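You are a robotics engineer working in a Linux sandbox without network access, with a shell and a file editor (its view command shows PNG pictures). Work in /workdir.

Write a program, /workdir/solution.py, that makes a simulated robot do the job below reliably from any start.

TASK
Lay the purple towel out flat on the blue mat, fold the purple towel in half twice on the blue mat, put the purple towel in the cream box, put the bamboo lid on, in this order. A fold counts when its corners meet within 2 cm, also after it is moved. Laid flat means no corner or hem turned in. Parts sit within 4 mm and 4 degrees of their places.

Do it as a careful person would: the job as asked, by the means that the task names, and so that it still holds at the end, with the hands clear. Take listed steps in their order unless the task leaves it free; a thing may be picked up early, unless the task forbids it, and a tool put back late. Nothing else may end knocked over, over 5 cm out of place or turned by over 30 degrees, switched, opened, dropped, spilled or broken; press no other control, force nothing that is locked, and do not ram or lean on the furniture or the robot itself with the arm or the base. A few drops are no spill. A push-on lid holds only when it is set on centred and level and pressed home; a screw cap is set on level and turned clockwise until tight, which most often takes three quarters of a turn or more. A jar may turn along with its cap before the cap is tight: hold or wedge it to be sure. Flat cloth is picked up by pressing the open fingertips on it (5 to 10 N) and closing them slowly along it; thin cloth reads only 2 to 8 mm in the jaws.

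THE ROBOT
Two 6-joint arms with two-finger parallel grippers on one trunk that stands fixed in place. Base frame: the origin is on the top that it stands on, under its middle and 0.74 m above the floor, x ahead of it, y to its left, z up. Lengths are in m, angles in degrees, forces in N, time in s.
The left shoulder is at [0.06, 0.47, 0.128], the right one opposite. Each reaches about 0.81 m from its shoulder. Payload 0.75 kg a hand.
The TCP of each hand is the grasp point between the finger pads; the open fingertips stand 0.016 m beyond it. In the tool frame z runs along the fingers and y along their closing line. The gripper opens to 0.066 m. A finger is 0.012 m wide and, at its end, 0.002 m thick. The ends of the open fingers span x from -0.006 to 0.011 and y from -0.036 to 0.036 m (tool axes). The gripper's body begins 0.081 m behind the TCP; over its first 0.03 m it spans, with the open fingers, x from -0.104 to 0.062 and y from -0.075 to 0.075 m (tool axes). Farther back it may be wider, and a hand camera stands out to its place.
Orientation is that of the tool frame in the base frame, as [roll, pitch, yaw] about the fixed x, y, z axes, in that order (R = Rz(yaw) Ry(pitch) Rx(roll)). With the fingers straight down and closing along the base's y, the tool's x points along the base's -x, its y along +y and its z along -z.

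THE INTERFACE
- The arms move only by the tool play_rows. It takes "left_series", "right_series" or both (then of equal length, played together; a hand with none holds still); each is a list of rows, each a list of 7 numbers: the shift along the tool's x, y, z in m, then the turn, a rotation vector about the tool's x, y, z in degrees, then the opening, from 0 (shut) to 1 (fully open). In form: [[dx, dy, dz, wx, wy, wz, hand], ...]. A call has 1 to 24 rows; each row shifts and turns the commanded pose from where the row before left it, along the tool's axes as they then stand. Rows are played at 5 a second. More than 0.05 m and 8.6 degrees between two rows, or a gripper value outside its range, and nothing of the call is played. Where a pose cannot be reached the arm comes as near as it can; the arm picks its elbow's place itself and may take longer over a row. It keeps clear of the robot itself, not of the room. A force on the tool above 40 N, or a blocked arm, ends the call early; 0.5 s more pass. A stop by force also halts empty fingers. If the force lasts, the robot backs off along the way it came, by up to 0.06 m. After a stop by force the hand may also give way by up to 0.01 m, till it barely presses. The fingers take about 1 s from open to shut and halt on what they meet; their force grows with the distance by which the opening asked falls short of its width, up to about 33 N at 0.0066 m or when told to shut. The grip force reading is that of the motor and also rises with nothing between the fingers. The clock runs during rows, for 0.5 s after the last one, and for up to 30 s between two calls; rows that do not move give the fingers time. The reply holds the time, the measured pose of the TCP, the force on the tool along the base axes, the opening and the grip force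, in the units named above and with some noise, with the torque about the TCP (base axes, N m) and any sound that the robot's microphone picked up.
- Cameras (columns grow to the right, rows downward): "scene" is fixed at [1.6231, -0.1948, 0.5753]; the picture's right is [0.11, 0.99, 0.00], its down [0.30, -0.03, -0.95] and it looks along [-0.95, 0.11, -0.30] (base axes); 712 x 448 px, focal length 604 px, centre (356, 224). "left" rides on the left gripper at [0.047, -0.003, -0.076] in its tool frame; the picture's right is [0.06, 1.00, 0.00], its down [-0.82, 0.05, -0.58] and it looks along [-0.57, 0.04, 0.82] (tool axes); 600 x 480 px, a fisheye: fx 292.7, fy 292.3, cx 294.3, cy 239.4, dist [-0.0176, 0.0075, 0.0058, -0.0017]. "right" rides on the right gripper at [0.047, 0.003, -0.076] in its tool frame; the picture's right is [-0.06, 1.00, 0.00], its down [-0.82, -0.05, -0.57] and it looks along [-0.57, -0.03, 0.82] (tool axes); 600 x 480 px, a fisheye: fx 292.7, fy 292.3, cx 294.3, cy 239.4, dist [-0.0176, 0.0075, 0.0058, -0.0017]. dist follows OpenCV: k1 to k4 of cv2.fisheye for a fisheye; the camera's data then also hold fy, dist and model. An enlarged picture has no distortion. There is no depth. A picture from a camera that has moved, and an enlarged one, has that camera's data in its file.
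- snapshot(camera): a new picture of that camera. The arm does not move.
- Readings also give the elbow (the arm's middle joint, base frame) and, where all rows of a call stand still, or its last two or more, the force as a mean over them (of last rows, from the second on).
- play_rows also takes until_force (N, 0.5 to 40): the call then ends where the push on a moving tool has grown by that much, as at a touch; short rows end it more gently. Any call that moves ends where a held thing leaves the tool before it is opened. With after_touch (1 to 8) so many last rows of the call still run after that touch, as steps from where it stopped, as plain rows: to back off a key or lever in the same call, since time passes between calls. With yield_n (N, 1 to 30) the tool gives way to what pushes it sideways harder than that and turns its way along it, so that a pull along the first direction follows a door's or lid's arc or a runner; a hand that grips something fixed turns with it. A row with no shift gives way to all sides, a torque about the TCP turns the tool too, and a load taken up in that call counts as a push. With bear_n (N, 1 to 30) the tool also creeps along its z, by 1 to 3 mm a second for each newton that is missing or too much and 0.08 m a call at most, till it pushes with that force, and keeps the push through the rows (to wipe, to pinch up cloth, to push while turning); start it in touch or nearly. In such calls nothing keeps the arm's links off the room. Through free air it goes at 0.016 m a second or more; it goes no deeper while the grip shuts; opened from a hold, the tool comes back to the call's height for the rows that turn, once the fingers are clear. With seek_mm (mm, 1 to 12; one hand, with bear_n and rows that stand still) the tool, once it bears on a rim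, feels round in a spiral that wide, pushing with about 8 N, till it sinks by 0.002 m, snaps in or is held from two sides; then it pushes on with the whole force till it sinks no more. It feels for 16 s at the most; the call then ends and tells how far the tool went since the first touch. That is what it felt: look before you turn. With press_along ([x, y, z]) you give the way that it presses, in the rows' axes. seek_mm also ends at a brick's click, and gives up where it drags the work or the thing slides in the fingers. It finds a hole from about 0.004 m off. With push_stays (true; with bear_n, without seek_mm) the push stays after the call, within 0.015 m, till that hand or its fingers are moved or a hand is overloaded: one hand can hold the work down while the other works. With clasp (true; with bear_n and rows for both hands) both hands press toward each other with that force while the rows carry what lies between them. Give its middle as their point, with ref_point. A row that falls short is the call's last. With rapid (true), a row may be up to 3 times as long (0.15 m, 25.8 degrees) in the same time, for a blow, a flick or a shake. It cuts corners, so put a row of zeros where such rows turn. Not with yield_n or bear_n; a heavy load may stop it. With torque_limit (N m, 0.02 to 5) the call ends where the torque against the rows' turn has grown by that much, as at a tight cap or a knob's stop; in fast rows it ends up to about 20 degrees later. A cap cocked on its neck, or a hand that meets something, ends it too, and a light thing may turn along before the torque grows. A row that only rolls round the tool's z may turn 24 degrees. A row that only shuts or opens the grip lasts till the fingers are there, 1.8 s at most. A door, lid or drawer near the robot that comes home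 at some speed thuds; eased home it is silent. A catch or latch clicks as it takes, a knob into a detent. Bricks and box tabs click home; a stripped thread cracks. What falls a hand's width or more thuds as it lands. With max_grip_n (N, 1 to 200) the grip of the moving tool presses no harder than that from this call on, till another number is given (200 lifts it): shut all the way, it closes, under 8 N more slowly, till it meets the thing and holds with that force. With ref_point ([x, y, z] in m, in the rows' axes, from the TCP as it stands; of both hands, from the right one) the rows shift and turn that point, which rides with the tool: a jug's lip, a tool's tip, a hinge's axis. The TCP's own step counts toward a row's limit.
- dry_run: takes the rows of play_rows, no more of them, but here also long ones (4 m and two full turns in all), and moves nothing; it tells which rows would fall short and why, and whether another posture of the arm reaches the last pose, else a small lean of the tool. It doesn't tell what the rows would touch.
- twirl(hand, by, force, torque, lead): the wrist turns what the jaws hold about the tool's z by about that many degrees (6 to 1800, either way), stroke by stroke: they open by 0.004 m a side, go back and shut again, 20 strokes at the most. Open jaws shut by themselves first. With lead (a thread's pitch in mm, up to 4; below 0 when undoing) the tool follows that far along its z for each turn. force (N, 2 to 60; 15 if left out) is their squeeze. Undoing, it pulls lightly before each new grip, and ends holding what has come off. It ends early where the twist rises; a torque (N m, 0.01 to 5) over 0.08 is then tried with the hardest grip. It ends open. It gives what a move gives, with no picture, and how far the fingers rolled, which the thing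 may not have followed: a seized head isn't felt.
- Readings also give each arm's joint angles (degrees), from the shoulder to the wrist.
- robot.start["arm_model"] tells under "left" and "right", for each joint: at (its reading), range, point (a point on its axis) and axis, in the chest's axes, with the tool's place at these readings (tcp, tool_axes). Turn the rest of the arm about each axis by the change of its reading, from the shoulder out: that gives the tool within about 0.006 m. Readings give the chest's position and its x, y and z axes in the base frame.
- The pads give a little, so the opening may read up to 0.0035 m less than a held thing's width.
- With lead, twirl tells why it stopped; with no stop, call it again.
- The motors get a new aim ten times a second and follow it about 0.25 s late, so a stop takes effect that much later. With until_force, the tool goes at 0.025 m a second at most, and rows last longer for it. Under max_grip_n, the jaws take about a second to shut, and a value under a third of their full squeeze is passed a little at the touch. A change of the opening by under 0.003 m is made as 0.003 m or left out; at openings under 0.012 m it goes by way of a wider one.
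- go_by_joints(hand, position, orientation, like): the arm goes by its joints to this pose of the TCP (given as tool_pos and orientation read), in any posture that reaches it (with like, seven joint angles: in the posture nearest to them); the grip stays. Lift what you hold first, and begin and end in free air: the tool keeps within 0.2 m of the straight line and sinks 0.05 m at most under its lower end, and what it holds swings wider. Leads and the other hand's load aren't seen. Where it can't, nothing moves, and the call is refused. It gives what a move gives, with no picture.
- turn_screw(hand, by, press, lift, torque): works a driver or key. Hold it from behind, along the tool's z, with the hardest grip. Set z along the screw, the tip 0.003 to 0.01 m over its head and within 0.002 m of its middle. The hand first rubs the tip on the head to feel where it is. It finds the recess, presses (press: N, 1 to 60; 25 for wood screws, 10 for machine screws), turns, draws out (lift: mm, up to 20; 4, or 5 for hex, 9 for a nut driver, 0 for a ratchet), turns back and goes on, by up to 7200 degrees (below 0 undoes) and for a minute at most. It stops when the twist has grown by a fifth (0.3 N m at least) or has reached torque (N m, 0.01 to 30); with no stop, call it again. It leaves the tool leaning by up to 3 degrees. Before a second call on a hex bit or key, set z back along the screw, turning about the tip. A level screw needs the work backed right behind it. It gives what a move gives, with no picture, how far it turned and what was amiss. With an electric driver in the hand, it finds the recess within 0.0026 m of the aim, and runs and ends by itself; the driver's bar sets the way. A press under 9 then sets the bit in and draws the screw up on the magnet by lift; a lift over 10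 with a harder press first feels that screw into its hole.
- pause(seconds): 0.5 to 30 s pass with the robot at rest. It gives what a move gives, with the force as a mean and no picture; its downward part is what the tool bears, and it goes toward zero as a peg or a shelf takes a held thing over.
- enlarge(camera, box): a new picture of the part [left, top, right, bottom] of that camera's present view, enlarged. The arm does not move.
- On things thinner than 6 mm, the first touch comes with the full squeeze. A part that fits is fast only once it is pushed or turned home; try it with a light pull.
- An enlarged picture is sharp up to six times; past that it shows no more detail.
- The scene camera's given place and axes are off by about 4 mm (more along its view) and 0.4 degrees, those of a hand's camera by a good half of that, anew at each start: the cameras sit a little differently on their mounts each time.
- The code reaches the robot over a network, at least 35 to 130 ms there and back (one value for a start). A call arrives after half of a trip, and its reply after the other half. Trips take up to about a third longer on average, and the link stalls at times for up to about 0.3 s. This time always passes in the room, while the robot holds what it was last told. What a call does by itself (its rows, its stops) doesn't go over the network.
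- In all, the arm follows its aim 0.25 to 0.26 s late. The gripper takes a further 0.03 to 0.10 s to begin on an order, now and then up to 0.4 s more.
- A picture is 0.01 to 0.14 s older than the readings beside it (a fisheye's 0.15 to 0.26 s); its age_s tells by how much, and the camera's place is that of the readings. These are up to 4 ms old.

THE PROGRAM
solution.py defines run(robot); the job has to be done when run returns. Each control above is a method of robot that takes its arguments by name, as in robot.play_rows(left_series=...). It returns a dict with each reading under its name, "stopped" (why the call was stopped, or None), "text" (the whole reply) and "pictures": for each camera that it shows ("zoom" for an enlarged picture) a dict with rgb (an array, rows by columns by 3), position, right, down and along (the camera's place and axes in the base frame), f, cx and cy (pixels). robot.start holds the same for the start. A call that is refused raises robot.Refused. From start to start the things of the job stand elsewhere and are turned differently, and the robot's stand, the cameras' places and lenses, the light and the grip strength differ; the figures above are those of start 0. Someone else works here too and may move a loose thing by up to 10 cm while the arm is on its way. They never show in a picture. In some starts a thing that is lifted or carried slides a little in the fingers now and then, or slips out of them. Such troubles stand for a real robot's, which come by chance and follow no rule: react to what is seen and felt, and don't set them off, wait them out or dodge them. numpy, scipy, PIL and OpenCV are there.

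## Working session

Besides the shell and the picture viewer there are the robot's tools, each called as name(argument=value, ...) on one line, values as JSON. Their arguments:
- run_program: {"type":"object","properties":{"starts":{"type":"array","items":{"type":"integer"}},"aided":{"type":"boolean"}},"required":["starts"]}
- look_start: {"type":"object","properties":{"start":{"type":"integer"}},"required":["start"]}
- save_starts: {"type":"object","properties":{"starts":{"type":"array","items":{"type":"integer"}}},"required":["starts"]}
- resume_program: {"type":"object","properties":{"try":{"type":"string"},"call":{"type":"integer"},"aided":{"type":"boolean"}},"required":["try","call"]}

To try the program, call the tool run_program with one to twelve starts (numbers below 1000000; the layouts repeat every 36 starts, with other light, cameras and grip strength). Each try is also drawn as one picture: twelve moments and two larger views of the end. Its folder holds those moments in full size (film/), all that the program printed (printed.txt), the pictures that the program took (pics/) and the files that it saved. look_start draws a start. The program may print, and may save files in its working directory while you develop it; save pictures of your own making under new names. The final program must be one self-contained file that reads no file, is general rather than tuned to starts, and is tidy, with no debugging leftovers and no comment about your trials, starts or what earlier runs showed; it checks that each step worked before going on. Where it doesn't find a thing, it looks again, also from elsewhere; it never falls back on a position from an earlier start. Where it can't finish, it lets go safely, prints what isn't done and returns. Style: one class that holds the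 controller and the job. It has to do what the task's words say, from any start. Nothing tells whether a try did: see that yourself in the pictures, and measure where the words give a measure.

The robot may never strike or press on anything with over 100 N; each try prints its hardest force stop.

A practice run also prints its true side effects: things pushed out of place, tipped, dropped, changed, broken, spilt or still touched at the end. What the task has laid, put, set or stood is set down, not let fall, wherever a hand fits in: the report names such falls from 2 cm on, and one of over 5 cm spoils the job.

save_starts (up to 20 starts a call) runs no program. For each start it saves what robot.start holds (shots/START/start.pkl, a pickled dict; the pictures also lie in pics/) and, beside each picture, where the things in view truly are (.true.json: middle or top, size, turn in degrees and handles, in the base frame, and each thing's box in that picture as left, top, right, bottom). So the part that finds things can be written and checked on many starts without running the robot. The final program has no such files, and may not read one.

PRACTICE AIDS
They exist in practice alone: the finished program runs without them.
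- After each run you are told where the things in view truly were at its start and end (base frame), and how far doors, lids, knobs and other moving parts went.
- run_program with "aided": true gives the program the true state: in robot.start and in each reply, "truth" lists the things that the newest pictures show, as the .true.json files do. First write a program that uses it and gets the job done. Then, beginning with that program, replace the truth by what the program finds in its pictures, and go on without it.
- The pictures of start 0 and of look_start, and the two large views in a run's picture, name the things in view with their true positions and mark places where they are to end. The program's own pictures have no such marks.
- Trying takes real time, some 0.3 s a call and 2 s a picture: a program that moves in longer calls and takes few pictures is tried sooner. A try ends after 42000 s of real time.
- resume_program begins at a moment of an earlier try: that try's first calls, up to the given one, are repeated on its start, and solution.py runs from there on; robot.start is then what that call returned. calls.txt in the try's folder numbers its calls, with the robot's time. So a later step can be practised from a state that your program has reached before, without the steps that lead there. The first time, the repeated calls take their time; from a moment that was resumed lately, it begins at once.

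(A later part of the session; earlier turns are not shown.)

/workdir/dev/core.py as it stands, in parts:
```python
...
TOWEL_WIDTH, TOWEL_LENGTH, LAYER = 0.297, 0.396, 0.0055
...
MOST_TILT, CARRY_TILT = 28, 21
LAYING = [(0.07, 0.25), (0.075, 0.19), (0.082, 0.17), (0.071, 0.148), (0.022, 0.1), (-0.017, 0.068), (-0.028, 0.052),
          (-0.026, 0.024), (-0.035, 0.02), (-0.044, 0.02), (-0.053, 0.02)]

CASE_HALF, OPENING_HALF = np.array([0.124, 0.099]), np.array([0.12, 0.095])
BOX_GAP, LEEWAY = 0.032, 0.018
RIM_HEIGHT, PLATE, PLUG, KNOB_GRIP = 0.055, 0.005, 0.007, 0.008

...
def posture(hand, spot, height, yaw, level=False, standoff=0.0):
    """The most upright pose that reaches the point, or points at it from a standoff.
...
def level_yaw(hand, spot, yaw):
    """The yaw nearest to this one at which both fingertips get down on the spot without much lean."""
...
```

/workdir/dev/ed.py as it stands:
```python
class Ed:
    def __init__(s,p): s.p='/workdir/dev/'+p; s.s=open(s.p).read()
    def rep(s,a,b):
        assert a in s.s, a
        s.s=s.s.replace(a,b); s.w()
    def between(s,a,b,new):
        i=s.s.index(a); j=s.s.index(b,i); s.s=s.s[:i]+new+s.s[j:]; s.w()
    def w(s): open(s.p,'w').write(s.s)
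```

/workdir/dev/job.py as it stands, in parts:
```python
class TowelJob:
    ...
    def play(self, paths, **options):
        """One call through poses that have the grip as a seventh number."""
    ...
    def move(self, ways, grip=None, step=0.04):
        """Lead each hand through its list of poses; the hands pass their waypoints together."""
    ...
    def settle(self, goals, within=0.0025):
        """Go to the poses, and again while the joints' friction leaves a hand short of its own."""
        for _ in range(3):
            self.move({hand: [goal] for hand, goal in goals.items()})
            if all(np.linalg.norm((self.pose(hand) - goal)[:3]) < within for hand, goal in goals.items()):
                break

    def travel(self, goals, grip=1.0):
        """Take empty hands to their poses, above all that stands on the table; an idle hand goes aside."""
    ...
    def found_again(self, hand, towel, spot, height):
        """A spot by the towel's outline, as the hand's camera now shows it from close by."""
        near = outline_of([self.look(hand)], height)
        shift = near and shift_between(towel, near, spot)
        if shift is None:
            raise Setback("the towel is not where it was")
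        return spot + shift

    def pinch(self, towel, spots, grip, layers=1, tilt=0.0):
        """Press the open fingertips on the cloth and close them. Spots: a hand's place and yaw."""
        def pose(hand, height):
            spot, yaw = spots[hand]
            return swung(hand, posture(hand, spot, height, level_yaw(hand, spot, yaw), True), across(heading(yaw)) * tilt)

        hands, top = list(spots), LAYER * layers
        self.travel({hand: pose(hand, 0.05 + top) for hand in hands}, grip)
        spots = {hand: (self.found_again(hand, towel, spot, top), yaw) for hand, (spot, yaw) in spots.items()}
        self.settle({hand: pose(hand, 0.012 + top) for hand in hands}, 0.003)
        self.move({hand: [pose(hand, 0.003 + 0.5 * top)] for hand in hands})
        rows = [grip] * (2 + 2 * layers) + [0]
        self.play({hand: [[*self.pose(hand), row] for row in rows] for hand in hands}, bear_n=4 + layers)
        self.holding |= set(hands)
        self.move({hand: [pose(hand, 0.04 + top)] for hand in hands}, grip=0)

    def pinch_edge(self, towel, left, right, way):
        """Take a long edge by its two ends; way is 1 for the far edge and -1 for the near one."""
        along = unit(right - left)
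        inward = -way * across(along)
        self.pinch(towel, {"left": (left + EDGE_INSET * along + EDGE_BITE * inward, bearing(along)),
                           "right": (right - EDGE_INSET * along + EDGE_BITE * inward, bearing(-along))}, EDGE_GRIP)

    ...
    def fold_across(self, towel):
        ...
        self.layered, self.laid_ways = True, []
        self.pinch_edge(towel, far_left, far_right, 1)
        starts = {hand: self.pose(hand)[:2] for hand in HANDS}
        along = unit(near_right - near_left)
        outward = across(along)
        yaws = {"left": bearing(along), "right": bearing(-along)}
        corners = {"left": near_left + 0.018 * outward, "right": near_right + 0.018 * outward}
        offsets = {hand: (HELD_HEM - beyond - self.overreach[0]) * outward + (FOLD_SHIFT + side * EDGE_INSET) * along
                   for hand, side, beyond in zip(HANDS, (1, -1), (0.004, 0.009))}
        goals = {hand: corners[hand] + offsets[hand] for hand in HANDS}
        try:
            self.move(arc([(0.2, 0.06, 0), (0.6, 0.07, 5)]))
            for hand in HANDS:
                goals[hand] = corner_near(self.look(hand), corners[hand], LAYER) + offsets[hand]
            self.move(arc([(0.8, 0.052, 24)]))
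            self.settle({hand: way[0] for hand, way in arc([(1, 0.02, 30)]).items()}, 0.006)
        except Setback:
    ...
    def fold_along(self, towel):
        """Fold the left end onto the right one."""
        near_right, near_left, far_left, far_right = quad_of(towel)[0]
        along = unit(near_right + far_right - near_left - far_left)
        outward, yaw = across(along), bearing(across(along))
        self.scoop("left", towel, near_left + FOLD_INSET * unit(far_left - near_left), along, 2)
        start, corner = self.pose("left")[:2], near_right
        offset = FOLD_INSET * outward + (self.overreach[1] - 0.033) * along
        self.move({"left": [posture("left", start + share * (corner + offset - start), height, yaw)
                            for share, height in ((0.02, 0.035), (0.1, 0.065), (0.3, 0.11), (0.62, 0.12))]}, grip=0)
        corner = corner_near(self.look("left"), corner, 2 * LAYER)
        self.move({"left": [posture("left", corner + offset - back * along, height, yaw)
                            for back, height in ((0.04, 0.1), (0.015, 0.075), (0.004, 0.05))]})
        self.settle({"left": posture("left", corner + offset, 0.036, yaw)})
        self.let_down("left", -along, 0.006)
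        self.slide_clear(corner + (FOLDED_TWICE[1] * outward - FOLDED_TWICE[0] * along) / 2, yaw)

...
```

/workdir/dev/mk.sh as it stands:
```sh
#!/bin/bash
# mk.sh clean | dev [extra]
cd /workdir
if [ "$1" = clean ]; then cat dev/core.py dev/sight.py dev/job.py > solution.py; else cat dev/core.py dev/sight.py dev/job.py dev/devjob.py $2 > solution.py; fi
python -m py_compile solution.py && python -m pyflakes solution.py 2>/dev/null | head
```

View /workdir/view/a.png

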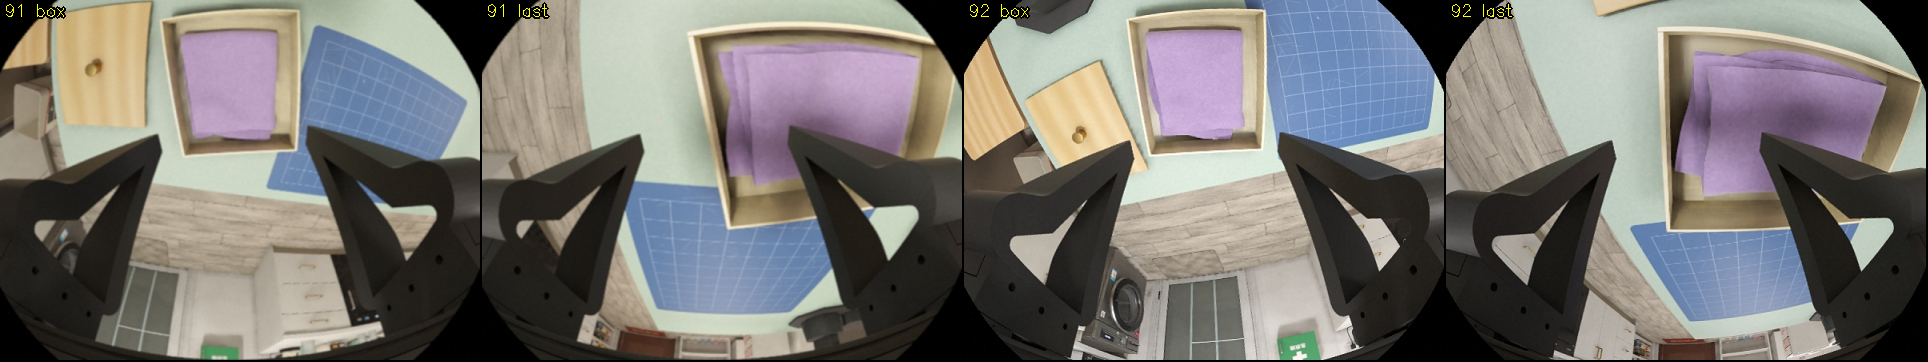

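```bash
cd /workdir/dev; cat t_f5.py; python t_f5.py put_in_box right 91 92 | cut -c1-170; grep "^    #" ../runs/091_start52/log.txt | grep -v look | grep -v scene | sed -n 8,22p | cut -c1-150
```

```text
exec(open('/workdir/dev/t_fold.py').read().split("if __name__")[0])
f=lambda a: str((np.asarray(a)*1000).round().astype(int).tolist()).replace(', ',' ')
def tow(r):
    t=[t for t in (r.get('truth') or []) if t['name']=='purple towel']
    return t[0] if t else None
name,hand=sys.argv[1],sys.argv[2]
for a in sys.argv[3:]:
  n,_,only=a.partition(':')
  for d in runs(n):
    s=int(d.split('start')[1])
    if only and int(only)!=s: continue
    V,C=load(d); S=steps(int(n),s)
    for i,(m,c) in enumerate(S):
        if m!=name: continue
        end=next((c2 for m2,c2 in S[i+1:] if m2 in('survey','recover','put_lid_on')),len(C))
        print('==',n,s,c,'matoff',f(matoff(V))); O=None
        for k in range(c,end):
            nm,kw,r=C[k]; t=tow(r)
            if nm!='play_rows' or t is None: continue
            P=np.array(t['own_corners'])
            if O is None:
                if name=='fold_along': o=np.argsort(P[:,1]); O=[*o[:2][np.argsort(P[o[:2],2])],*o[2:][np.argsort(-P[o[2:],2])]]
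                else: O=np.argsort(P[:,2])
            P=P[O]; tcp,ax=read_pose(r,hand); e=error_model(hand,tcp,ax)@r['offsets'][hand]; ax=rotation(e[3:])@ax; p=pose_of(hand,tcp+e[:3]+TCP_TO_TIP*ax[:,2],ax); p[:2]-=matoff(V)[:2]
            print(k,'tip',f(p[:3]),p[3:].round().astype(int),f"o{r[hand+'_opening']*1000:.1f}",'Ar',f(P[0]),'Br',f(P[1]-P[0]),'Bl',f(P[2]-P[0]),'Al',f(P[3]-P[0]),'| Al-tip',f(P[3]-p[:3]),'top',t['top_z'])
== 91 52 7 matoff [-2 1 0]
7 tip [317 -188 304] [14  0  0] o65.9 Ar [231 6 3] Br [2 -9 6] Bl [-1 -11 12] Al [8 2 18] | Al-tip [-78 196 -283] top 0.028
11 tip [270 22 67] [ 2 -1 18] o65.9 Ar [231 6 3] Br [2 -9 6] Bl [-1 -11 12] Al [8 2 18] | Al-tip [-31 -14 -46] top 0.028
14 tip [276 26 40] [ 2  0 20] o65.9 Ar [231 6 3] Br [2 -9 6] Bl [-1 -11 12] Al [8 2 18] | Al-tip [-37 -18 -19] top 0.028
15 tip [276 24 23] [ 2 -1 19] o65.9 Ar [231 6 3] Br [2 -9 5] Bl [-1 -11 11] Al [8 1 18] | Al-tip [-37 -17 -2] top 0.028
16 tip [277 26 12] [ 2 -1 19] o65.9 Ar [231 6 3] Br [2 -9 6] Bl [-1 -11 11] Al [8 2 18] | Al-tip [-38 -18 9] top 0.028
17 tip [277 26 12] [ 2 -1 19] o65.9 Ar [231 6 3] Br [2 -9 6] Bl [-1 -11 11] Al [8 2 18] | Al-tip [-38 -18 9] top 0.028
18 tip [281 56 10] [ 1 -1 29] o11.0 Ar [245 32 16] Br [6 -9 2] Bl [4 -15 11] Al [6 1 29] | Al-tip [-30 -23 35] top 0.049
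19 tip [273 58 45] [ 2 -1 20] o9.9 Ar [232 39 51] Br [6 -12 4] Bl [4 -16 12] Al [7 1 31] | Al-tip [-34 -18 37] top 0.083
20 tip [275 134 232] [ 2 12 32] o9.7 Ar [236 112 226] Br [3 -9 1] Bl [0 -14 9] Al [-4 0 32] | Al-tip [-43 -22 26] top 0.269
21 tip [265 -206 191] [ 94 -21   0] o9.1 Ar [297 -235 193] Br [2 4 4] Bl [6 -4 13] Al [-15 -10 35] | Al-tip [17 -39 37] top 0.229
24 tip [310 -205 104] [ 94 -21  -1] o9.1 Ar [343 -234 106] Br [2 4 4] Bl [6 -3 13] Al [-16 -9 35] | Al-tip [17 -38 37] top 0.142
27 tip [388 -196 25] [ 94 -21  -1] o9.5 Ar [421 -221 29] Br [2 4 5] Bl [7 -3 14] Al [-12 -6 33] | Al-tip [21 -31 37] top 0.063
28 tip [415 -197 20] [94 -4  0] o50.7 Ar [442 -212 21] Br [1 -22 12] Bl [4 -23 19] Al [-10 -15 29] | Al-tip [17 -30 30] top 0.054
29 tip [414 -198 73] [94 -4 -1] o50.3 Ar [462 -234 11] Br [-12 -8 2] Bl [-11 -7 8] Al [-21 0 16] | Al-tip [27 -36 -46] top 0.035
30 tip [318 -189 311] [14  0  0] o65.9 Ar [462 -234 11] Br [-12 -8 2] Bl [-11 -7 8] Al [-21 0 15] | Al-tip [123 -45 -285] top 0.035
34 tip [458 -196 126] [99  1  0] o65.9 Ar [462 -234 11] Br [-12 -8 2] Bl [-11 -7 8] Al [-21 0 15] | Al-tip [-17 -38 -100] top 0.035
== 92 40 25 matoff [5 1 0]
25 tip [332 -278 308] [-12   0   0] o66.0 Ar [208 -77 4] Br [-1 -12 6] Bl [-5 -7 10] Al [6 1 18] | Al-tip [-118 202 -286] top 0.029
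29 tip [247 -59 68] [-4  1 19] o66.0 Ar [208 -77 4] Br [-1 -12 6] Bl [-5 -7 10] Al [6 1 18] | Al-tip [-33 -17 -46] top 0.029
32 tip [253 -60 35] [-4  2 20] o66.0 Ar [208 -77 4] Br [-1 -12 6] Bl [-5 -7 10] Al [6 1 18] | Al-tip [-39 -16 -13] top 0.029
33 tip [253 -63 25] [-4  2 19] o66.0 Ar [208 -77 4] Br [-1 -12 6] Bl [-5 -7 10] Al [6 1 18] | Al-tip [-39 -13 -3] top 0.029
34 tip [253 -60 12] [-5  2 19] o66.0 Ar [208 -77 4] Br [-1 -12 5] Bl [-5 -7 9] Al [6 1 18] | Al-tip [-39 -16 10] top 0.029
35 tip [253 -60 11] [-5  2 19] o66.0 Ar [208 -77 4] Br [-1 -12 5] Bl [-5 -7 10] Al [6 1 18] | Al-tip [-39 -16 11] top 0.029
36 tip [257 -30 10] [-5  2 28] o12.9 Ar [221 -53 4] Br [0 -2 8] Bl [0 -12 21] Al [4 3 40] | Al-tip [-32 -20 34] top 0.048
37 tip [253 -31 36] [-5  1 19] o11.7 Ar [216 -52 34] Br [1 -1 9] Bl [0 -9 23] Al [4 8 40] | Al-tip [-33 -13 38] top 0.075
38 tip [262 43 261] [-4  8 21] o11.6 Ar [226 23 254] Br [0 -1 9] Bl [-3 -9 21] Al [0 8 41] | Al-tip [-36 -12 34] top 0.3
39 tip [282 -271 187] [ 66 -19   8] o10.5 Ar [290 -314 179] Br [2 -3 11] Bl [6 -5 20] Al [-10 4 45] | Al-tip [-2 -39 37] top 0.225
42 tip [327 -292 99] [ 69 -20   8] o10.5 Ar [336 -335 90] Br [2 -3 12] Bl [6 -4 20] Al [-10 4 45] | Al-tip [-1 -39 36] top 0.136
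45 tip [400 -317 26] [ 68 -19   8] o10.5 Ar [410 -358 20] Br [1 -4 9] Bl [6 -5 18] Al [-8 2 41] | Al-tip [2 -39 35] top 0.063
46 tip [425 -328 22] [68 -3  1] o49.6 Ar [434 -369 8] Br [1 -9 5] Bl [3 -11 20] Al [-3 3 30] | Al-tip [6 -38 16] top 0.044
47 tip [421 -330 77] [68 -3  1] o49.6 Ar [435 -375 8] Br [4 -8 3] Bl [5 -4 9] Al [-1 7 20] | Al-tip [13 -38 -49] top 0.039
48 tip [342 -279 314] [-13   1   0] o65.6 Ar [435 -375 8] Br [4 -8 3] Bl [5 -4 9] Al [-1 7 20] | Al-tip [92 -89 -286] top 0.039
52 tip [455 -341 125] [81  1  0] o65.6 Ar [435 -375 8] Br [4 -8 3] Bl [5 -4 9] Al [-1 7 20] | Al-tip [-21 -27 -97] top 0.039
    #18 t226.9 w4 n4 |r [0.2828, 0.0135, 0.0254] [162.4, -3.1, 179.3] F[-0.8, -1.3, 9.8] o0.0659 g0.1 
    #19 t231.1 w21 n13 |r [0.2873, 0.0426, 0.0217] [152.7, -3.2, 179.2] F[-2.5, -8.6, 7.0] o0.011 g19.9 
    #20 t232.1 w6 n2 |r [0.2791, 0.0448, 0.0577] [161.4, -3.0, 179.9] F[-4.3, -9.2, -0.4] o0.0099 g19.0 
    #21 t234.1 w9 n7 |r [0.2803, 0.1177, 0.2403] [149.8, 9.2, 176.9] F[1.2, -0.1, -4.7] o0.0097 g18.7 
    #22 t238.7 w23 n20 |r [0.2738, -0.2107, 0.2084] [156.6, -0.3, -88.1] F[7.1, 5.6, 0.8] o0.0091 g17.5 
    #25 t241.4 w8 n4 |r [0.3187, -0.2087, 0.1215] [156.5, -1.0, -87.9] F[-7.4, -4.3, -1.0] o0.0091 g17.2 
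    #28 t244.8 w12 n7 |r [0.396, -0.1998, 0.0427] [156.8, -0.8, -88.1] F[-9.3, -3.9, 3.6] o0.0095 g18.5 
    #29 t247.4 w13 n10 |r [0.418, -0.2012, 0.0358] [173.9, -0.9, -88.5] F[7.2, 5.5, 0.8] o0.0507 g1.0 
    #30 t248.4 w5 n2 |r [0.4172, -0.2027, 0.089] [173.4, -1.5, -88.4] F[1.4, -0.2, -3.7] o0.0503 g0.2 
    #31 t251.6 w3 n13 |r [0.3205, -0.1953, 0.3261] [-179.5, -2.1, -168.4] F[0.5, -1.0, -5.3] o0.0659 g0.0 
    #35 t256.5 w2 n13 |r [0.4596, -0.2013, 0.1412] [178.0, 0.2, -84.0] F[-9.0, -5.8, -2.0] o0.0659 g0.1 
```

```bash
cd /workdir/dev; python t_all.py 77 82 | cut -c1-200
```

```text
77 48 F1 True B-A (right,over): left [1 -5] right [-4 -6] [390 137 387 139] ['[5.3, 0.3] 5.4', '[1.2, -1.7] 2.1']
77 48  F2 True (in,out) [[4 -2] [8 2] [-7 -2]] z [4 10 20 21] spread 16 [193 139 176 134] ['[-5.8, 15.0] 16.1']
77 48   BOX True (in,out) [[-10 -5] [1 -1] [-15 -12]] z [9 13 14 24] spread 19 [144 180 124 186] ['[-9.4, 19.0] 21.2']
77 49 F1 True B-A (right,over): left [9 7] right [7 -4] [394 143 388 137] ['[-8.5, 11.6] 14.4', '[-1.7, -4.8] 5.1']
77 49  F2 False (in,out) [[-3 -1] [-7 6] [12 -2]] z [3 10 16 22] spread 21 [194 135 184 140] ['[9.3, 18.5] 20.7']
77 50 F1 True B-A (right,over): left [10 4] right [9 -4] [395 145 389 136] ['[-6.8, 11.7] 13.5', '[0.6, -9.1] 9.1']
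77 50  F2 True (in,out) [[-6 1] [-13 5] [4 2]] z [3 9 14 28] spread 17 [192 139 187 140] ['[-1.3, 15.0] 15.0']
77 50   BOX False (in,out) [[-20 -3] [-14 -9] [-25 -10]] z [9 14 16 36] spread 27 [141 173 134 177] ['[-7.5, 27.7] 28.7']
77 50 F1 False B-A (right,over): left [14 9] right [14 -2] [396 142 389 138] ['[-13.3, 15.1] 20.1']
77 51 F1 True B-A (right,over): left [10 4] right [9 -2] [397 142 390 135] ['[-8.1, 12.0] 14.5', '[-5.4, -3.4] 6.3']
77 51  F2 True (in,out) [[-8 2] [-11 9] [4 -2]] z [3 10 17 20] spread 19 [191 138 181 144] ['[8.4, 14.0] 16.3']
77 51   BOX True (in,out) [[-17 10] [5 -5] [-13 -3]] z [15 17 18 34] spread 26 [143 174 126 182] ['[5.9, 19.1] 20.0']
82 52 F1 True B-A (right,over): left [13 0] right [9 -5] [396 139 393 140] ['[-2.6, 15.7] 15.9', '[-4.3, -2.7] 5.1']
82 52  F2 True (in,out) [[-7 -2] [-10 2] [9 -2]] z [3 9 14 20] spread 19 [192 142 188 143] ['[5.6, 12.8] 14.0']
82 53 F1 True B-A (right,over): left [14 3] right [11 -2] [398 143 389 134] ['[-2.8, 14.5] 14.8', '[-2.8, -4.8] 5.6']
82 53  F2 False (in,out) [[-7 2] [-9 -3] [3 -15]] z [5 11 20 22] spread 20 [195 138 183 143] ['[14.2, 12.0] 18.6']
82 53 F1 True B-A (right,over): left [11 6] right [10 -5] [400 138 393 134] ['[-9.2, 14.5] 17.2', '[-2.3, -5.8] 6.2']
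82 54 F1 True B-A (right,over): left [7 1] right [6 0] [394 141 389 139] ['[-1.0, 9.7] 9.8', '[-5.2, -2.2] 5.6']
82 54  F2 True (in,out) [[-3 2] [-5 5] [14 0]] z [3 9 15 23] spread 20 [193 140 181 140] ['[2.0, 17.7] 17.9']
82 54   BOX True (in,out) [[-6 -7] [-9 -6] [7 0]] z [9 14 20 26] spread 17 [140 194 138 175] ['[-1.4, 15.5] 15.6']
82 55 F1 True B-A (right,over): left [16 4] right [9 -4] [400 140 387 137] ['[-6.7, 16.2] 17.6', '[-7.8, -1.4] 7.9']
82 55  F2 False (in,out) [[-10 -1] [-20 2] [-11 -4]] z [3 9 14 27] spread 20 [196 141 187 137] ['[2.7, 11.5] 11.8']
82 55 F1 True B-A (right,over): left [12 5] right [6 -5] [393 141 391 132] ['[-5.9, 12.9] 14.2', '[6.9, -8.9] 11.3']
82 55  F2 True (in,out) [[-6 -5] [-7 3] [-1 -1]] z [3 9 13 30] spread 8 [189 143 183 141] ['[1.1, 5.2] 5.3']
```

```bash
cd /workdir/dev; python - <<'EOF'
exec(open('ed.py').read())
c=Ed('core.py')
c.between("LAYING = ","\n\nCASE_HALF","""LAYING = [(0.07, 0.25), (0.075, 0.19), (0.084, 0.17), (0.074, 0.148), (0.026, 0.1), (-0.013, 0.068), (-0.024, 0.052),
          (-0.022, 0.024), (-0.031, 0.02), (-0.04, 0.02), (-0.049, 0.02)]""")
e=Ed('job.py')
e.rep("(0.004, 0.009))}","(0.0, 0.011))}")
e.rep("(self.overreach[1] - 0.033)","(self.overreach[1] - 0.031)")
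e.between("    def pinch(self","    def pinch_edge",'''    def pinch(self, towel, spots, grip):
        """Press the open fingertips on the cloth and close them. Spots: a hand's place and yaw."""
        def pose(hand, height):
            spot, yaw = spots[hand]
            return posture(hand, spot, height, level_yaw(hand, spot, yaw), True)

        hands = list(spots)
        self.travel({hand: pose(hand, 0.05 + LAYER) for hand in hands}, grip)
        spots = {hand: (self.found_again(hand, towel, spot, LAYER), yaw) for hand, (spot, yaw) in spots.items()}
        self.settle({hand: pose(hand, 0.012 + LAYER) for hand in hands}, 0.003)
        self.move({hand: [pose(hand, LAYER)] for hand in hands})
        self.play({hand: [[*self.pose(hand), row] for row in [grip] * 4 + [0]] for hand in hands}, bear_n=5)
        self.holding |= set(hands)
        self.move({hand: [pose(hand, 0.04 + LAYER)] for hand in hands}, grip=0)

''')
EOF
./mk.sh dev; cp job.py job_v13.py; cp core.py core_v13.py; cat sum.sh
```

```text
#!/bin/bash
for d in /workdir/runs/$(printf %03d $1)_start${2:-*}; do echo "== $d"; grep -E "^STEP (hang|take_tail|lay|fold|put|shake|make_room)|SETBACK|PRINT|END|Error|Traceback|REFUSED" $d/log.txt | sed -E 's/STEP (\w+) at #([0-9]+) t([0-9]+).*/\1#\2/' | cut -c1-110 | tr '\n' ' '; echo; done
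```

run_program(starts=[56,57,58,59], aided=true)

```text
start 56: the program ran to its end; ended at 290 s after 207 calls; force stops 0; side effects: none; picture: runs/093_start56/film.png
truly, at the start (base frame, m): purple towel middle [0.372, 0.386, 0.024], its own corners [[0.365, 0.312, 0.003], [0.477, 0.413, 0.015], [0.262, 0.468, 0.003], [0.398, 0.307, 0.054]], 24% lying open; blue mat top [0.385, 0.055, 0.0], turned 90.0 degrees; cream box top [0.327, -0.303, 0.005], turned 88.0 degrees; cream box middle [0.327, -0.303, 0.028], turned 88.0 degrees; bamboo lid middle [0.387, -0.525, 0.017], turned 89.0 degrees; mirror pan middle [0.319, 0.25, -0.172], turned 90.0 degrees; lamp cover board middle [0.245, 0.25, -0.187], turned 90.0 degrees; tube lamp body middle [0.245, -0.055, -0.144], turned 90.0 degrees
truly, at the end (base frame, m): purple towel middle [0.339, -0.303, 0.018], its own corners [[0.417, -0.385, 0.016], [0.423, -0.38, 0.02], [0.414, -0.377, 0.041], [0.413, -0.383, 0.012]], 25% lying open; blue mat top [0.385, 0.055, 0.0], turned 90.0 degrees; cream box top [0.329, -0.3, 0.005], turned 89.0 degrees; cream box middle [0.329, -0.3, 0.028], turned 89.0 degrees; bamboo lid middle [0.329, -0.299, 0.065], turned 89.0 degrees; plug-in lamp tube middle [0.292, -0.355, -0.177], turned 90.0 degrees; plug-in lamp tube middle [0.292, -0.41, -0.177], turned 90.0 degrees; plug-in lamp tube middle [0.292, -0.3, -0.177], turned 90.0 degrees; plug-in lamp tube middle [0.292, -0.465, -0.177], turned 90.0 degrees; lamp tube board middle [0.245, -0.36, -0.183], turned 90.0 degrees
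The job is done.

start 57: the program ran to its end; ended at 300 s after 220 calls; force stops 0; side effects: none; picture: runs/093_start57/film.png
truly, at the start (base frame, m): purple towel middle [0.402, 0.505, 0.025], its own corners [[0.378, 0.43, 0.003], [0.506, 0.512, 0.005], [0.297, 0.595, 0.003], [0.413, 0.42, 0.053]], 22% lying open; blue mat top [0.385, 0.155, 0.0], turned 90.0 degrees; cream box top [0.336, -0.203, 0.005], turned 89.0 degrees; cream box middle [0.336, -0.203, 0.028], turned 89.0 degrees; bamboo lid middle [0.358, -0.424, 0.017], turned 88.0 degrees
truly, at the end (base frame, m): purple towel middle [0.346, -0.21, 0.019], its own corners [[0.429, -0.283, 0.008], [0.434, -0.285, 0.011], [0.427, -0.284, 0.027], [0.419, -0.279, 0.009]], 25% lying open; blue mat top [0.385, 0.155, 0.0], turned 90.0 degrees; cream box top [0.34, -0.204, 0.005], turned 89.0 degrees; cream box middle [0.34, -0.204, 0.028], turned 89.0 degrees; bamboo lid middle [0.341, -0.202, 0.065], turned 89.0 degrees
The job is done.

start 58: the program ran to its end; ended at 481 s after 325 calls; force stops 0; side effects: tw towel is still touched; picture: runs/093_start58/film.png
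truly, at the start (base frame, m): purple towel middle [0.345, 0.393, 0.024], its own corners [[0.354, 0.308, 0.003], [0.448, 0.424, 0.009], [0.226, 0.425, 0.003], [0.381, 0.298, 0.043]], 24% lying open; blue mat top [0.385, 0.055, 0.0], turned 90.0 degrees; cream box top [0.38, -0.289, 0.005], turned 85.0 degrees; cream box middle [0.38, -0.289, 0.028], turned 85.0 degrees; bamboo lid middle [0.347, -0.518, 0.017], turned 93.0 degrees
truly, at the end (base frame, m): purple towel middle [0.258, 0.26, 0.072], its own corners [[0.205, 0.132, 0.006], [0.264, 0.379, 0.137], [0.268, 0.371, 0.116], [0.328, 0.096, 0.005]], 33% lying open; blue mat top [0.385, 0.055, 0.0], turned 90.0 degrees; cream box top [0.38, -0.289, 0.005], turned 85.0 degrees; cream box middle [0.38, -0.289, 0.028], turned 85.0 degrees; bamboo lid middle [0.347, -0.518, 0.017], turned 93.0 degrees; lamp cover board middle [0.245, 0.25, -0.187], turned 90.0 degrees; battery cell middle [0.36, 0.157, -0.324], turned 90.0 degrees; battery cell middle [0.36, 0.213, -0.324], turned 90.0 degrees; wrist rest lid middle [0.29, 0.2, -0.337], turned 90.0 degrees; dust extractor housing middle [0.242, -0.055, -0.318], turned 90.0 degrees
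Trying again: the towel did not hang by a corner.
Trying again: the load slipped out of the fingers.
Trying again: the towel is not where it was.
Trying again: the towel is not where it was.
Traceback (most recent call last):
  File "solution.py", line 1461, in picture
    v = super().picture(camera)
  File "solution.py", line 838, in picture
    picture = self.robot.snapshot(camera=camera)["pictures"][camera]
              ~~~~~~~~~~~~~~~~~~~^^^^^^^^^^^^^^^
  File "solution.py", line 1436, in f
    if s.t > CAP: raise KeyboardInterrupt('cap')
                  ^^^^^^^^^^^^^^^^^^^^^^^^^^^^^^
KeyboardInterrupt: cap

start 59: the program ran to its end; ended at 481 s after 350 calls; force stops 0; side effects: none; picture: runs/093_start59/film.png
truly, at the start (base frame, m): purple towel middle [0.374, 0.404, 0.021], its own corners [[0.356, 0.328, 0.003], [0.49, 0.397, 0.005], [0.294, 0.497, 0.003], [0.369, 0.31, 0.053]], 30% lying open; blue mat top [0.385, 0.055, 0.0], turned 90.0 degrees; cream box top [0.382, -0.29, 0.005], turned 94.0 degrees; cream box middle [0.382, -0.29, 0.028], turned 94.0 degrees; bamboo lid middle [0.378, -0.538, 0.017], turned 94.0 degrees
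truly, at the end (base frame, m): purple towel middle [0.284, -0.023, 0.012], its own corners [[0.205, -0.117, 0.019], [0.21, -0.117, 0.012], [0.215, -0.113, 0.003], [0.208, -0.107, 0.028]], 26% lying open; blue mat top [0.385, 0.055, 0.0], turned 90.0 degrees; cream box top [0.382, -0.29, 0.005], turned 94.0 degrees; cream box middle [0.382, -0.29, 0.028], turned 94.0 degrees; bamboo lid middle [0.378, -0.538, 0.017], turned 94.0 degrees; tube lamp body middle [0.245, -0.055, -0.144], turned 90.0 degrees; plug-in lamp tube middle [0.292, -0.3, -0.177], turned 90.0 degrees; plug-in lamp tube middle [0.292, -0.355, -0.177], turned 90.0 degrees; lamp tube board middle [0.245, -0.36, -0.183], turned 90.0 degrees; dust extractor housing middle [0.242, -0.055, -0.318], turned 90.0 degrees; plug-in lamp tube middle [0.292, -0.41, -0.177], turned 90.0 degrees; mirror pan middle [0.319, 0.25, -0.172], turned 90.0 degrees; lamp cover board middle [0.245, 0.25, -0.187], turned 90.0 degrees; plug-in lamp tube middle [0.292, -0.465, -0.177], turned 90.0 degrees; fan impeller middle [0.25, -0.284, -0.348], turned 90.0 degrees; fan motor middle [0.345, -0.275, -0.332], turned 90.0 degrees
Traceback (most recent call last):
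  File "solution.py", line 1271, in scoop
    self.play({hand: [[*self.pose(hand), self.grip[hand]]] * 4}, bear_n=6)
    ~~~~~~~~~^^^^^^^^^^^^^^^^^^^^^^^^^^^^^^^^^^^^^^^^^^^^^^^^^^^^^^^^^^^^^
  File "solution.py", line 736, in play
    self.reading, self.just_moved = self.robot.play_rows(**series, **options), True
                                    ~~~~~~~~~~~~~~~~~~~~^^^^^^^^^^^^^^^^^^^^^
  File "solution.py", line 1436, in f
    if s.t > CAP: raise KeyboardInterrupt('cap')
                  ^^^^^^^^^^^^^^^^^^^^^^^^^^^^^^
KeyboardInterrupt: cap
```

```bash
cd /workdir/dev; python t_all.py 93 | cut -c1-200; ./sum.sh 93
```

```text
93 56 F1 True B-A (right,over): left [18 3] right [14 -4] [402 141 390 136] ['[-3.5, 17.2] 17.5', '[-1.3, -6.3] 6.4']
93 56  F2 True (in,out) [[-13 -2] [-16 -4] [-3 -10]] z [4 10 16 30] spread 16 [194 140 186 142] ['[3.8, 12.9] 13.5']
93 56   BOX True (in,out) [[4 -2] [10 2] [1 6]] z [12 16 20 41] spread 10 [142 187 132 183] ['[4.4, 14.3] 15.0']
93 57 F1 True B-A (right,over): left [15 -1] right [13 0] [397 140 388 137] ['[-0.7, 14.9] 14.9', '[-1.4, -5.2] 5.4']
93 57  F2 True (in,out) [[-13 2] [-18 1] [-6 -4]] z [3 8 13 24] spread 18 [193 146 178 143] ['[4.1, 12.0] 12.7']
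93 57   BOX True (in,out) [[-10 3] [5 -3] [-2 -1]] z [8 9 11 27] spread 16 [146 186 142 176] ['[1.3, 12.3] 12.4']
93 58 F1 True B-A (right,over): left [13 4] right [10 -4] [399 140 392 136] ['[-5.8, 14.5] 15.6', '[-2.2, -4.1] 4.7']
93 58  F2 False (in,out) [[-10 -2] [-15 -2] [-1 -13]] z [3 9 14 21] spread 18 [196 139 183 142] ['[11.1, 13.1] 17.1']
93 59 F1 True B-A (right,over): left [9 -1] right [9 -3] [398 141 387 135] ['[-0.9, 10.2] 10.2', '[-1.2, -3.1] 3.3']
93 59  F2 False (in,out) [[-9 1] [-18 -4] [2 -10]] z [3 8 16 20] spread 21 [198 139 174 127] ['[3.4, 19.5] 19.8']
93 59 F1 True B-A (right,over): left [5 2] right [4 3] [394 140 390 141] ['[-4.5, 8.1] 9.3', '[-1.0, -3.4] 3.6']
93 59  F2 True (in,out) [[-4 5] [-4 10] [6 7]] z [3 12 19 28] spread 11 [191 139 181 136] ['[0.3, 7.5] 7.5']
== /workdir/runs/093_start56
make_room#9 hang_by_tip#16 take_tail#27 lay_by_diagonal#37 lay_out#49 lay_out#68 fold_across#89 fold_along#117 put_in_box#145 put_lid_on#176 PRINT The job is done. END 290.1 
== /workdir/runs/093_start57
make_room#9 hang_by_tip#25 take_tail#37 lay_by_diagonal#49 lay_out#61 lay_out#81 fold_across#102 fold_along#130 put_in_box#159 put_lid_on#190 PRINT The job is done. END 300.1 
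== /workdir/runs/093_start58
make_room#12 hang_by_tip#19 SETBACK in hang_by_tip: the towel did not hang by a corner SETBACK in spread: the towel did not hang by a corner PRINT Trying again: the towel did not hang by a corner. shake_out#41 SETBACK in shake_out: the load slipped out of the fingers SETBACK in spread: the load slipped out of the fingers PRINT Trying again: the load slipped out of the fingers. hang_by_tip#51 take_tail#62 lay_by_diagonal#72 lay_out#84 lay_out#105 fold_across#125 fold_along#154 shake_out#182 hang_by_tip#196 SETBACK in hang_by_tip: the towel is not where it was SETBACK in spread: the towel is not where it was PRINT Trying again: the towel is not where it was. hang_by_tip#207 SETBACK in hang_by_tip: the towel is not where it was SETBACK in spread: the towel is not where it was PRINT Trying again: the towel is not where it was. hang_by_tip#218 take_tail#231 lay_by_diagonal#241 lay_out#253 hang_by_tip#274 take_tail#285 lay_by_diagonal#297 hang_by_tip#309 take_tail#320 Traceback (most recent call last): END 480.7 
== /workdir/runs/093_start59
make_room#12 hang_by_tip#16 take_tail#28 lay_by_diagonal#39 lay_out#51 fold_across#70 fold_along#98 shake_out#128 hang_by_tip#146 take_tail#158 lay_by_diagonal#168 lay_out#180 hang_by_tip#199 take_tail#212 lay_by_diagonal#222 lay_out#234 lay_out#255 fold_across#280 fold_along#310 put_in_box#340 Traceback (most recent call last): END 480.6 
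```

```bash
cd /workdir/dev; cat tools.py | head -50; cat t_seq.py; grep -E "PROGRESS|STEP (hang|shake|lay|take)|SETBACK in spread" ../runs/093_start58/log.txt | cut -c1-260
```

```text
exec(open('/workdir/dev/core.py').read())
exec('def sheet'+open('/workdir/dev/cam.py').read().split('def sheet')[1])
import pickle,glob,os,re,sys,time
np.set_printoptions(precision=4,suppress=True,linewidth=200)
def runs(n): return sorted(glob.glob(f'/workdir/runs/{int(n):03d}_*'),key=lambda s:int(re.search(r'start(\d+)',s).group(1)))
def load(d): return pickle.load(open(d+'/log.pkl','rb'))
def toview(e):
    pic=dict(rgb=e['rgb'],position=e['at'],right=e['axes'][:,0],down=e['axes'][:,1],along=e['axes'][:,2],f=e['focal'][0],fy=e['focal'][1],cx=e['centre'][0],cy=e['centre'][1])
    if e['fisheye'] is not None: pic.update(model='fisheye',dist=e['fisheye'])
    return make_view(pic,e['cast'])
def label(im,t):
    im=np.ascontiguousarray(im); cv2.putText(im,str(t),(4,16),0,.55,(0,0,0),3); cv2.putText(im,str(t),(4,16),0,.55,(255,255,0),1); return im
def topv(v,x0=.08,x1=.6,y0=-.2,y1=.62,res=.0015,z=.003,img=None):
    X,Y=np.meshgrid(np.arange(x0,x1,res),np.arange(y0,y1,res),indexing='ij')
    return sample(v.rgb if img is None else img,project(v,np.stack([X,Y,0*X+z],-1))).astype(np.uint8)
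def crop(v,c=(.33,.2,.15),half=.36,size=(400,300)):
    q=project(v,np.array(c)); s=half*v.focal[0]/np.linalg.norm(v.at-c)
    k=size[0]/(2*s); M=np.array([[k,0,size[0]/2-k*q[0]],[0,k,size[1]/2-k*q[1]]])
    return cv2.warpAffine(v.rgb,M,size,flags=cv2.INTER_CUBIC)
def tcorners(e):
    t=[t for t in (e['truth'] or []) if t['name']=='purple towel']
    return np.array(t[0]['own_corners']) if t else None
exec(open('/workdir/dev/sight.py').read())
def L(n,s): return load(f'/workdir/runs/{n:03d}_start{s}')
def tr(e,name):
    t=[t for t in (e['truth'] or []) if t['name']==name]
    return t[-1] if t else None
def show(V,idx,cols=3,size=None):
    sheet([label(V[i]['rgb'].copy() if size is None else cv2.resize(V[i]['rgb'],size,interpolation=cv2.INTER_AREA),f"{i} {V[i]['name']} {V[i].get('step','')}") for i in idx],cols)
def draw(v,pose,half=CASE_HALF,im=None,col=(255,0,0)):
    im=v.rgb.copy() if im is None else im
    t=np.linspace(-1,1,33); o=np.ones_like(t)
    P=np.concatenate([np.stack(p,-1) for p in ((o,t),(-o,t),(t,o),(t,-o))])*half
    for q in project(v,pose[:3]+P@axes_of(pose)[:,:2].T): cv2.circle(im,(int(round(q[0])),int(round(q[1]))),1,col,-1)
    return im
exec(open('/workdir/dev/t_fold.py').read().split("if __name__")[0])
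ims=[]; n=int(sys.argv[1])
for d in runs(n):
    s=int(d.split('start')[1])
    if len(sys.argv)>2 and str(s) not in sys.argv[2:]: continue
    V,C=load(d); N=[x for x in pickle.load(open(d+'/notes.pkl','rb')) if x[0]=='towel']; S=steps(n,s); off=matoff(V)
    for x in N[1:]:
        if x[4]>0: continue
        W=[e for e in V[:x[2]] if e['name']=='left'][-1]; v=toview(W)
        W2=[e for e in V[:x[2]] if e['name']=='right'][-1]
        x0,y0=.1,V[-1]['mat'][1]-.27; res=.0021
        a=topv(v,x0,x0+.48,y0,y0+.54,res); b=topv(toview(W2),x0,x0+.48,y0,y0+.54,res); h=a.shape[1]//2
        a[:,:h]=b[:,:h]
        T=tcorners(W)
        if T is not None:
            for t in T+off: cv2.circle(a,(int((t[1]-y0)/res),int((t[0]-x0)/res)),3,(255,0,0),-1)
        nx=next((m for m,c in S if c>=x[1] and m in('hang_by_tip','lay_out','shake_out','fold_across')),'')
        ims.append(label(a,f'{s} #{x[1]} >{nx[:7]}'))
sheet(ims,7)
  PROGRESS (-1,) -> -1 quad [[0.388, 0.274], [0.218, 0.472], [0.312, 0.506], [0.452, 0.43]] sides [0.261, 0.1, 0.159, 0.169] area 0.0263 unseen 0 creases 940 flaws [2.4, 1.7, 2.1, 1.3]
STEP hang_by_tip at #19 t17.9 v9
SETBACK in spread: the towel did not hang by a corner
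  PROGRESS (-1,) -> -1 quad [[0.223, 0.109], [0.283, 0.445], [0.293, 0.445], [0.322, 0.149]] sides [0.342, 0.01, 0.297, 0.107] area 0.0322 unseen 0 creases 352 flaws [1.4, 1.6, 2.0]
STEP shake_out at #41 t52.5 v14
SETBACK in spread: the load slipped out of the fingers
  PROGRESS (-1,) -> -1 quad [[0.22, 0.111], [0.282, 0.444], [0.292, 0.445], [0.321, 0.148]] sides [0.339, 0.011, 0.299, 0.108] area 0.0322 unseen 0 creases 343 flaws [1.5, 1.6, 2.0]
STEP hang_by_tip at #51 t74.2 v17
STEP take_tail at #62 t93.1 v19
STEP lay_by_diagonal at #72 t106.7 v21
  PROGRESS (-1,) -> -1 quad [[0.427, -0.133], [0.36, 0.292], [0.431, 0.335], [0.452, -0.128]] sides [0.431, 0.083, 0.463, 0.025] area 0.054 unseen 0 creases 552 flaws [4.5, 0.3, 1.8, 0.4, 0.7]
STEP lay_out at #84 t126.0 v25
  PROGRESS (-1,) -> -1 quad [[0.219, -0.113], [0.237, 0.266], [0.525, 0.257], [0.476, -0.125]] sides [0.38, 0.288, 0.384, 0.257] area 0.1092 unseen 0 creases 1 flaws [0.3, 1.3, 0.4, 0.6]
STEP lay_out at #105 t158.1 v31
  PROGRESS (-1,) -> 0 quad [[0.251, -0.146], [0.218, 0.242], [0.506, 0.265], [0.538, -0.118]] sides [0.39, 0.288, 0.385, 0.288] area 0.1145 unseen 0 creases 0 flaws [0.3, 0.4, 0.6, 0.6]
  PROGRESS (0,) -> 1 quad [[0.263, -0.157], [0.236, 0.241], [0.376, 0.252], [0.397, -0.139]] sides [0.399, 0.14, 0.392, 0.136] area 0.0565 unseen 0 creases 154 flaws [0.5, 0.3, 0.7, 0.8]
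  PROGRESS (1,) -> -1 quad [[0.252, -0.115], [0.242, 0.081], [0.381, 0.082], [0.393, -0.1]] sides [0.196, 0.139, 0.183, 0.142] area 0.0273 unseen 0 creases 206 flaws [0.5, 0.3, 6.6, 0.3, 0.5]
STEP shake_out at #182 t259.5 v54
  PROGRESS (-1,) -> -1 quad [[0.164, -0.07], [0.159, 0.009], [0.479, -0.002], [0.477, -0.022]] sides [0.078, 0.32, 0.02, 0.317] area 0.026 unseen 0 creases 337 flaws [0.8, 1.9, 2.6, 2.5, 1.6, 1.5]
STEP hang_by_tip at #196 t285.0 v58
SETBACK in spread: the towel is not where it was
  PROGRESS (-1,) -> -1 quad [[0.164, -0.069], [0.156, 0.006], [0.478, -0.001], [0.474, -0.025]] sides [0.075, 0.322, 0.024, 0.313] area 0.0262 unseen 0 creases 338 flaws [0.6, 2.1, 2.8, 2.4, 1.6, 1.5]
STEP hang_by_tip at #207 t297.9 v63
SETBACK in spread: the towel is not where it was
  PROGRESS (-1,) -> -1 quad [[0.163, -0.068], [0.156, 0.006], [0.476, 0.002], [0.474, -0.025]] sides [0.075, 0.32, 0.027, 0.313] area 0.0261 unseen 0 creases 362 flaws [0.6, 1.9, 3.1, 2.5, 1.7, 1.3]
STEP hang_by_tip at #218 t310.8 v68
STEP take_tail at #231 t338.5 v70
STEP lay_by_diagonal at #241 t355.1 v72
  PROGRESS (-1,) -> -1 quad [[0.337, -0.043], [0.344, 0.261], [0.473, 0.296], [0.452, -0.112]] sides [0.305, 0.134, 0.409, 0.134] area 0.0388 unseen 0 creases 252 flaws [0.5, 1.8, 1.4, 0.4]
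STEP lay_out at #253 t370.4 v76
  PROGRESS (-1,) -> -1 quad [[0.241, -0.111], [0.223, 0.279], [0.346, 0.292], [0.402, -0.092]] sides [0.391, 0.124, 0.388, 0.162] area 0.0596 unseen 0 creases 159 flaws [0.4, 1.2, 0.9, 0.5]
STEP hang_by_tip at #274 t397.5 v82
STEP take_tail at #285 t420.7 v84
STEP lay_by_diagonal at #297 t438.7 v86
  PROGRESS (-1,) -> -1 quad [[0.237, -0.003], [0.349, 0.338], [0.488, 0.303], [0.478, -0.108]] sides [0.36, 0.143, 0.412, 0.263] area 0.0699 unseen 0 creases 326 flaws [0.3, 2.3, 0.5, 0.7]
STEP hang_by_tip at #309 t453.6 v90
STEP take_tail at #320 t473.4 v92
```

```bash
cd /workdir/dev; python t_seq.py 93 58 59
```

```text
(no output)
```

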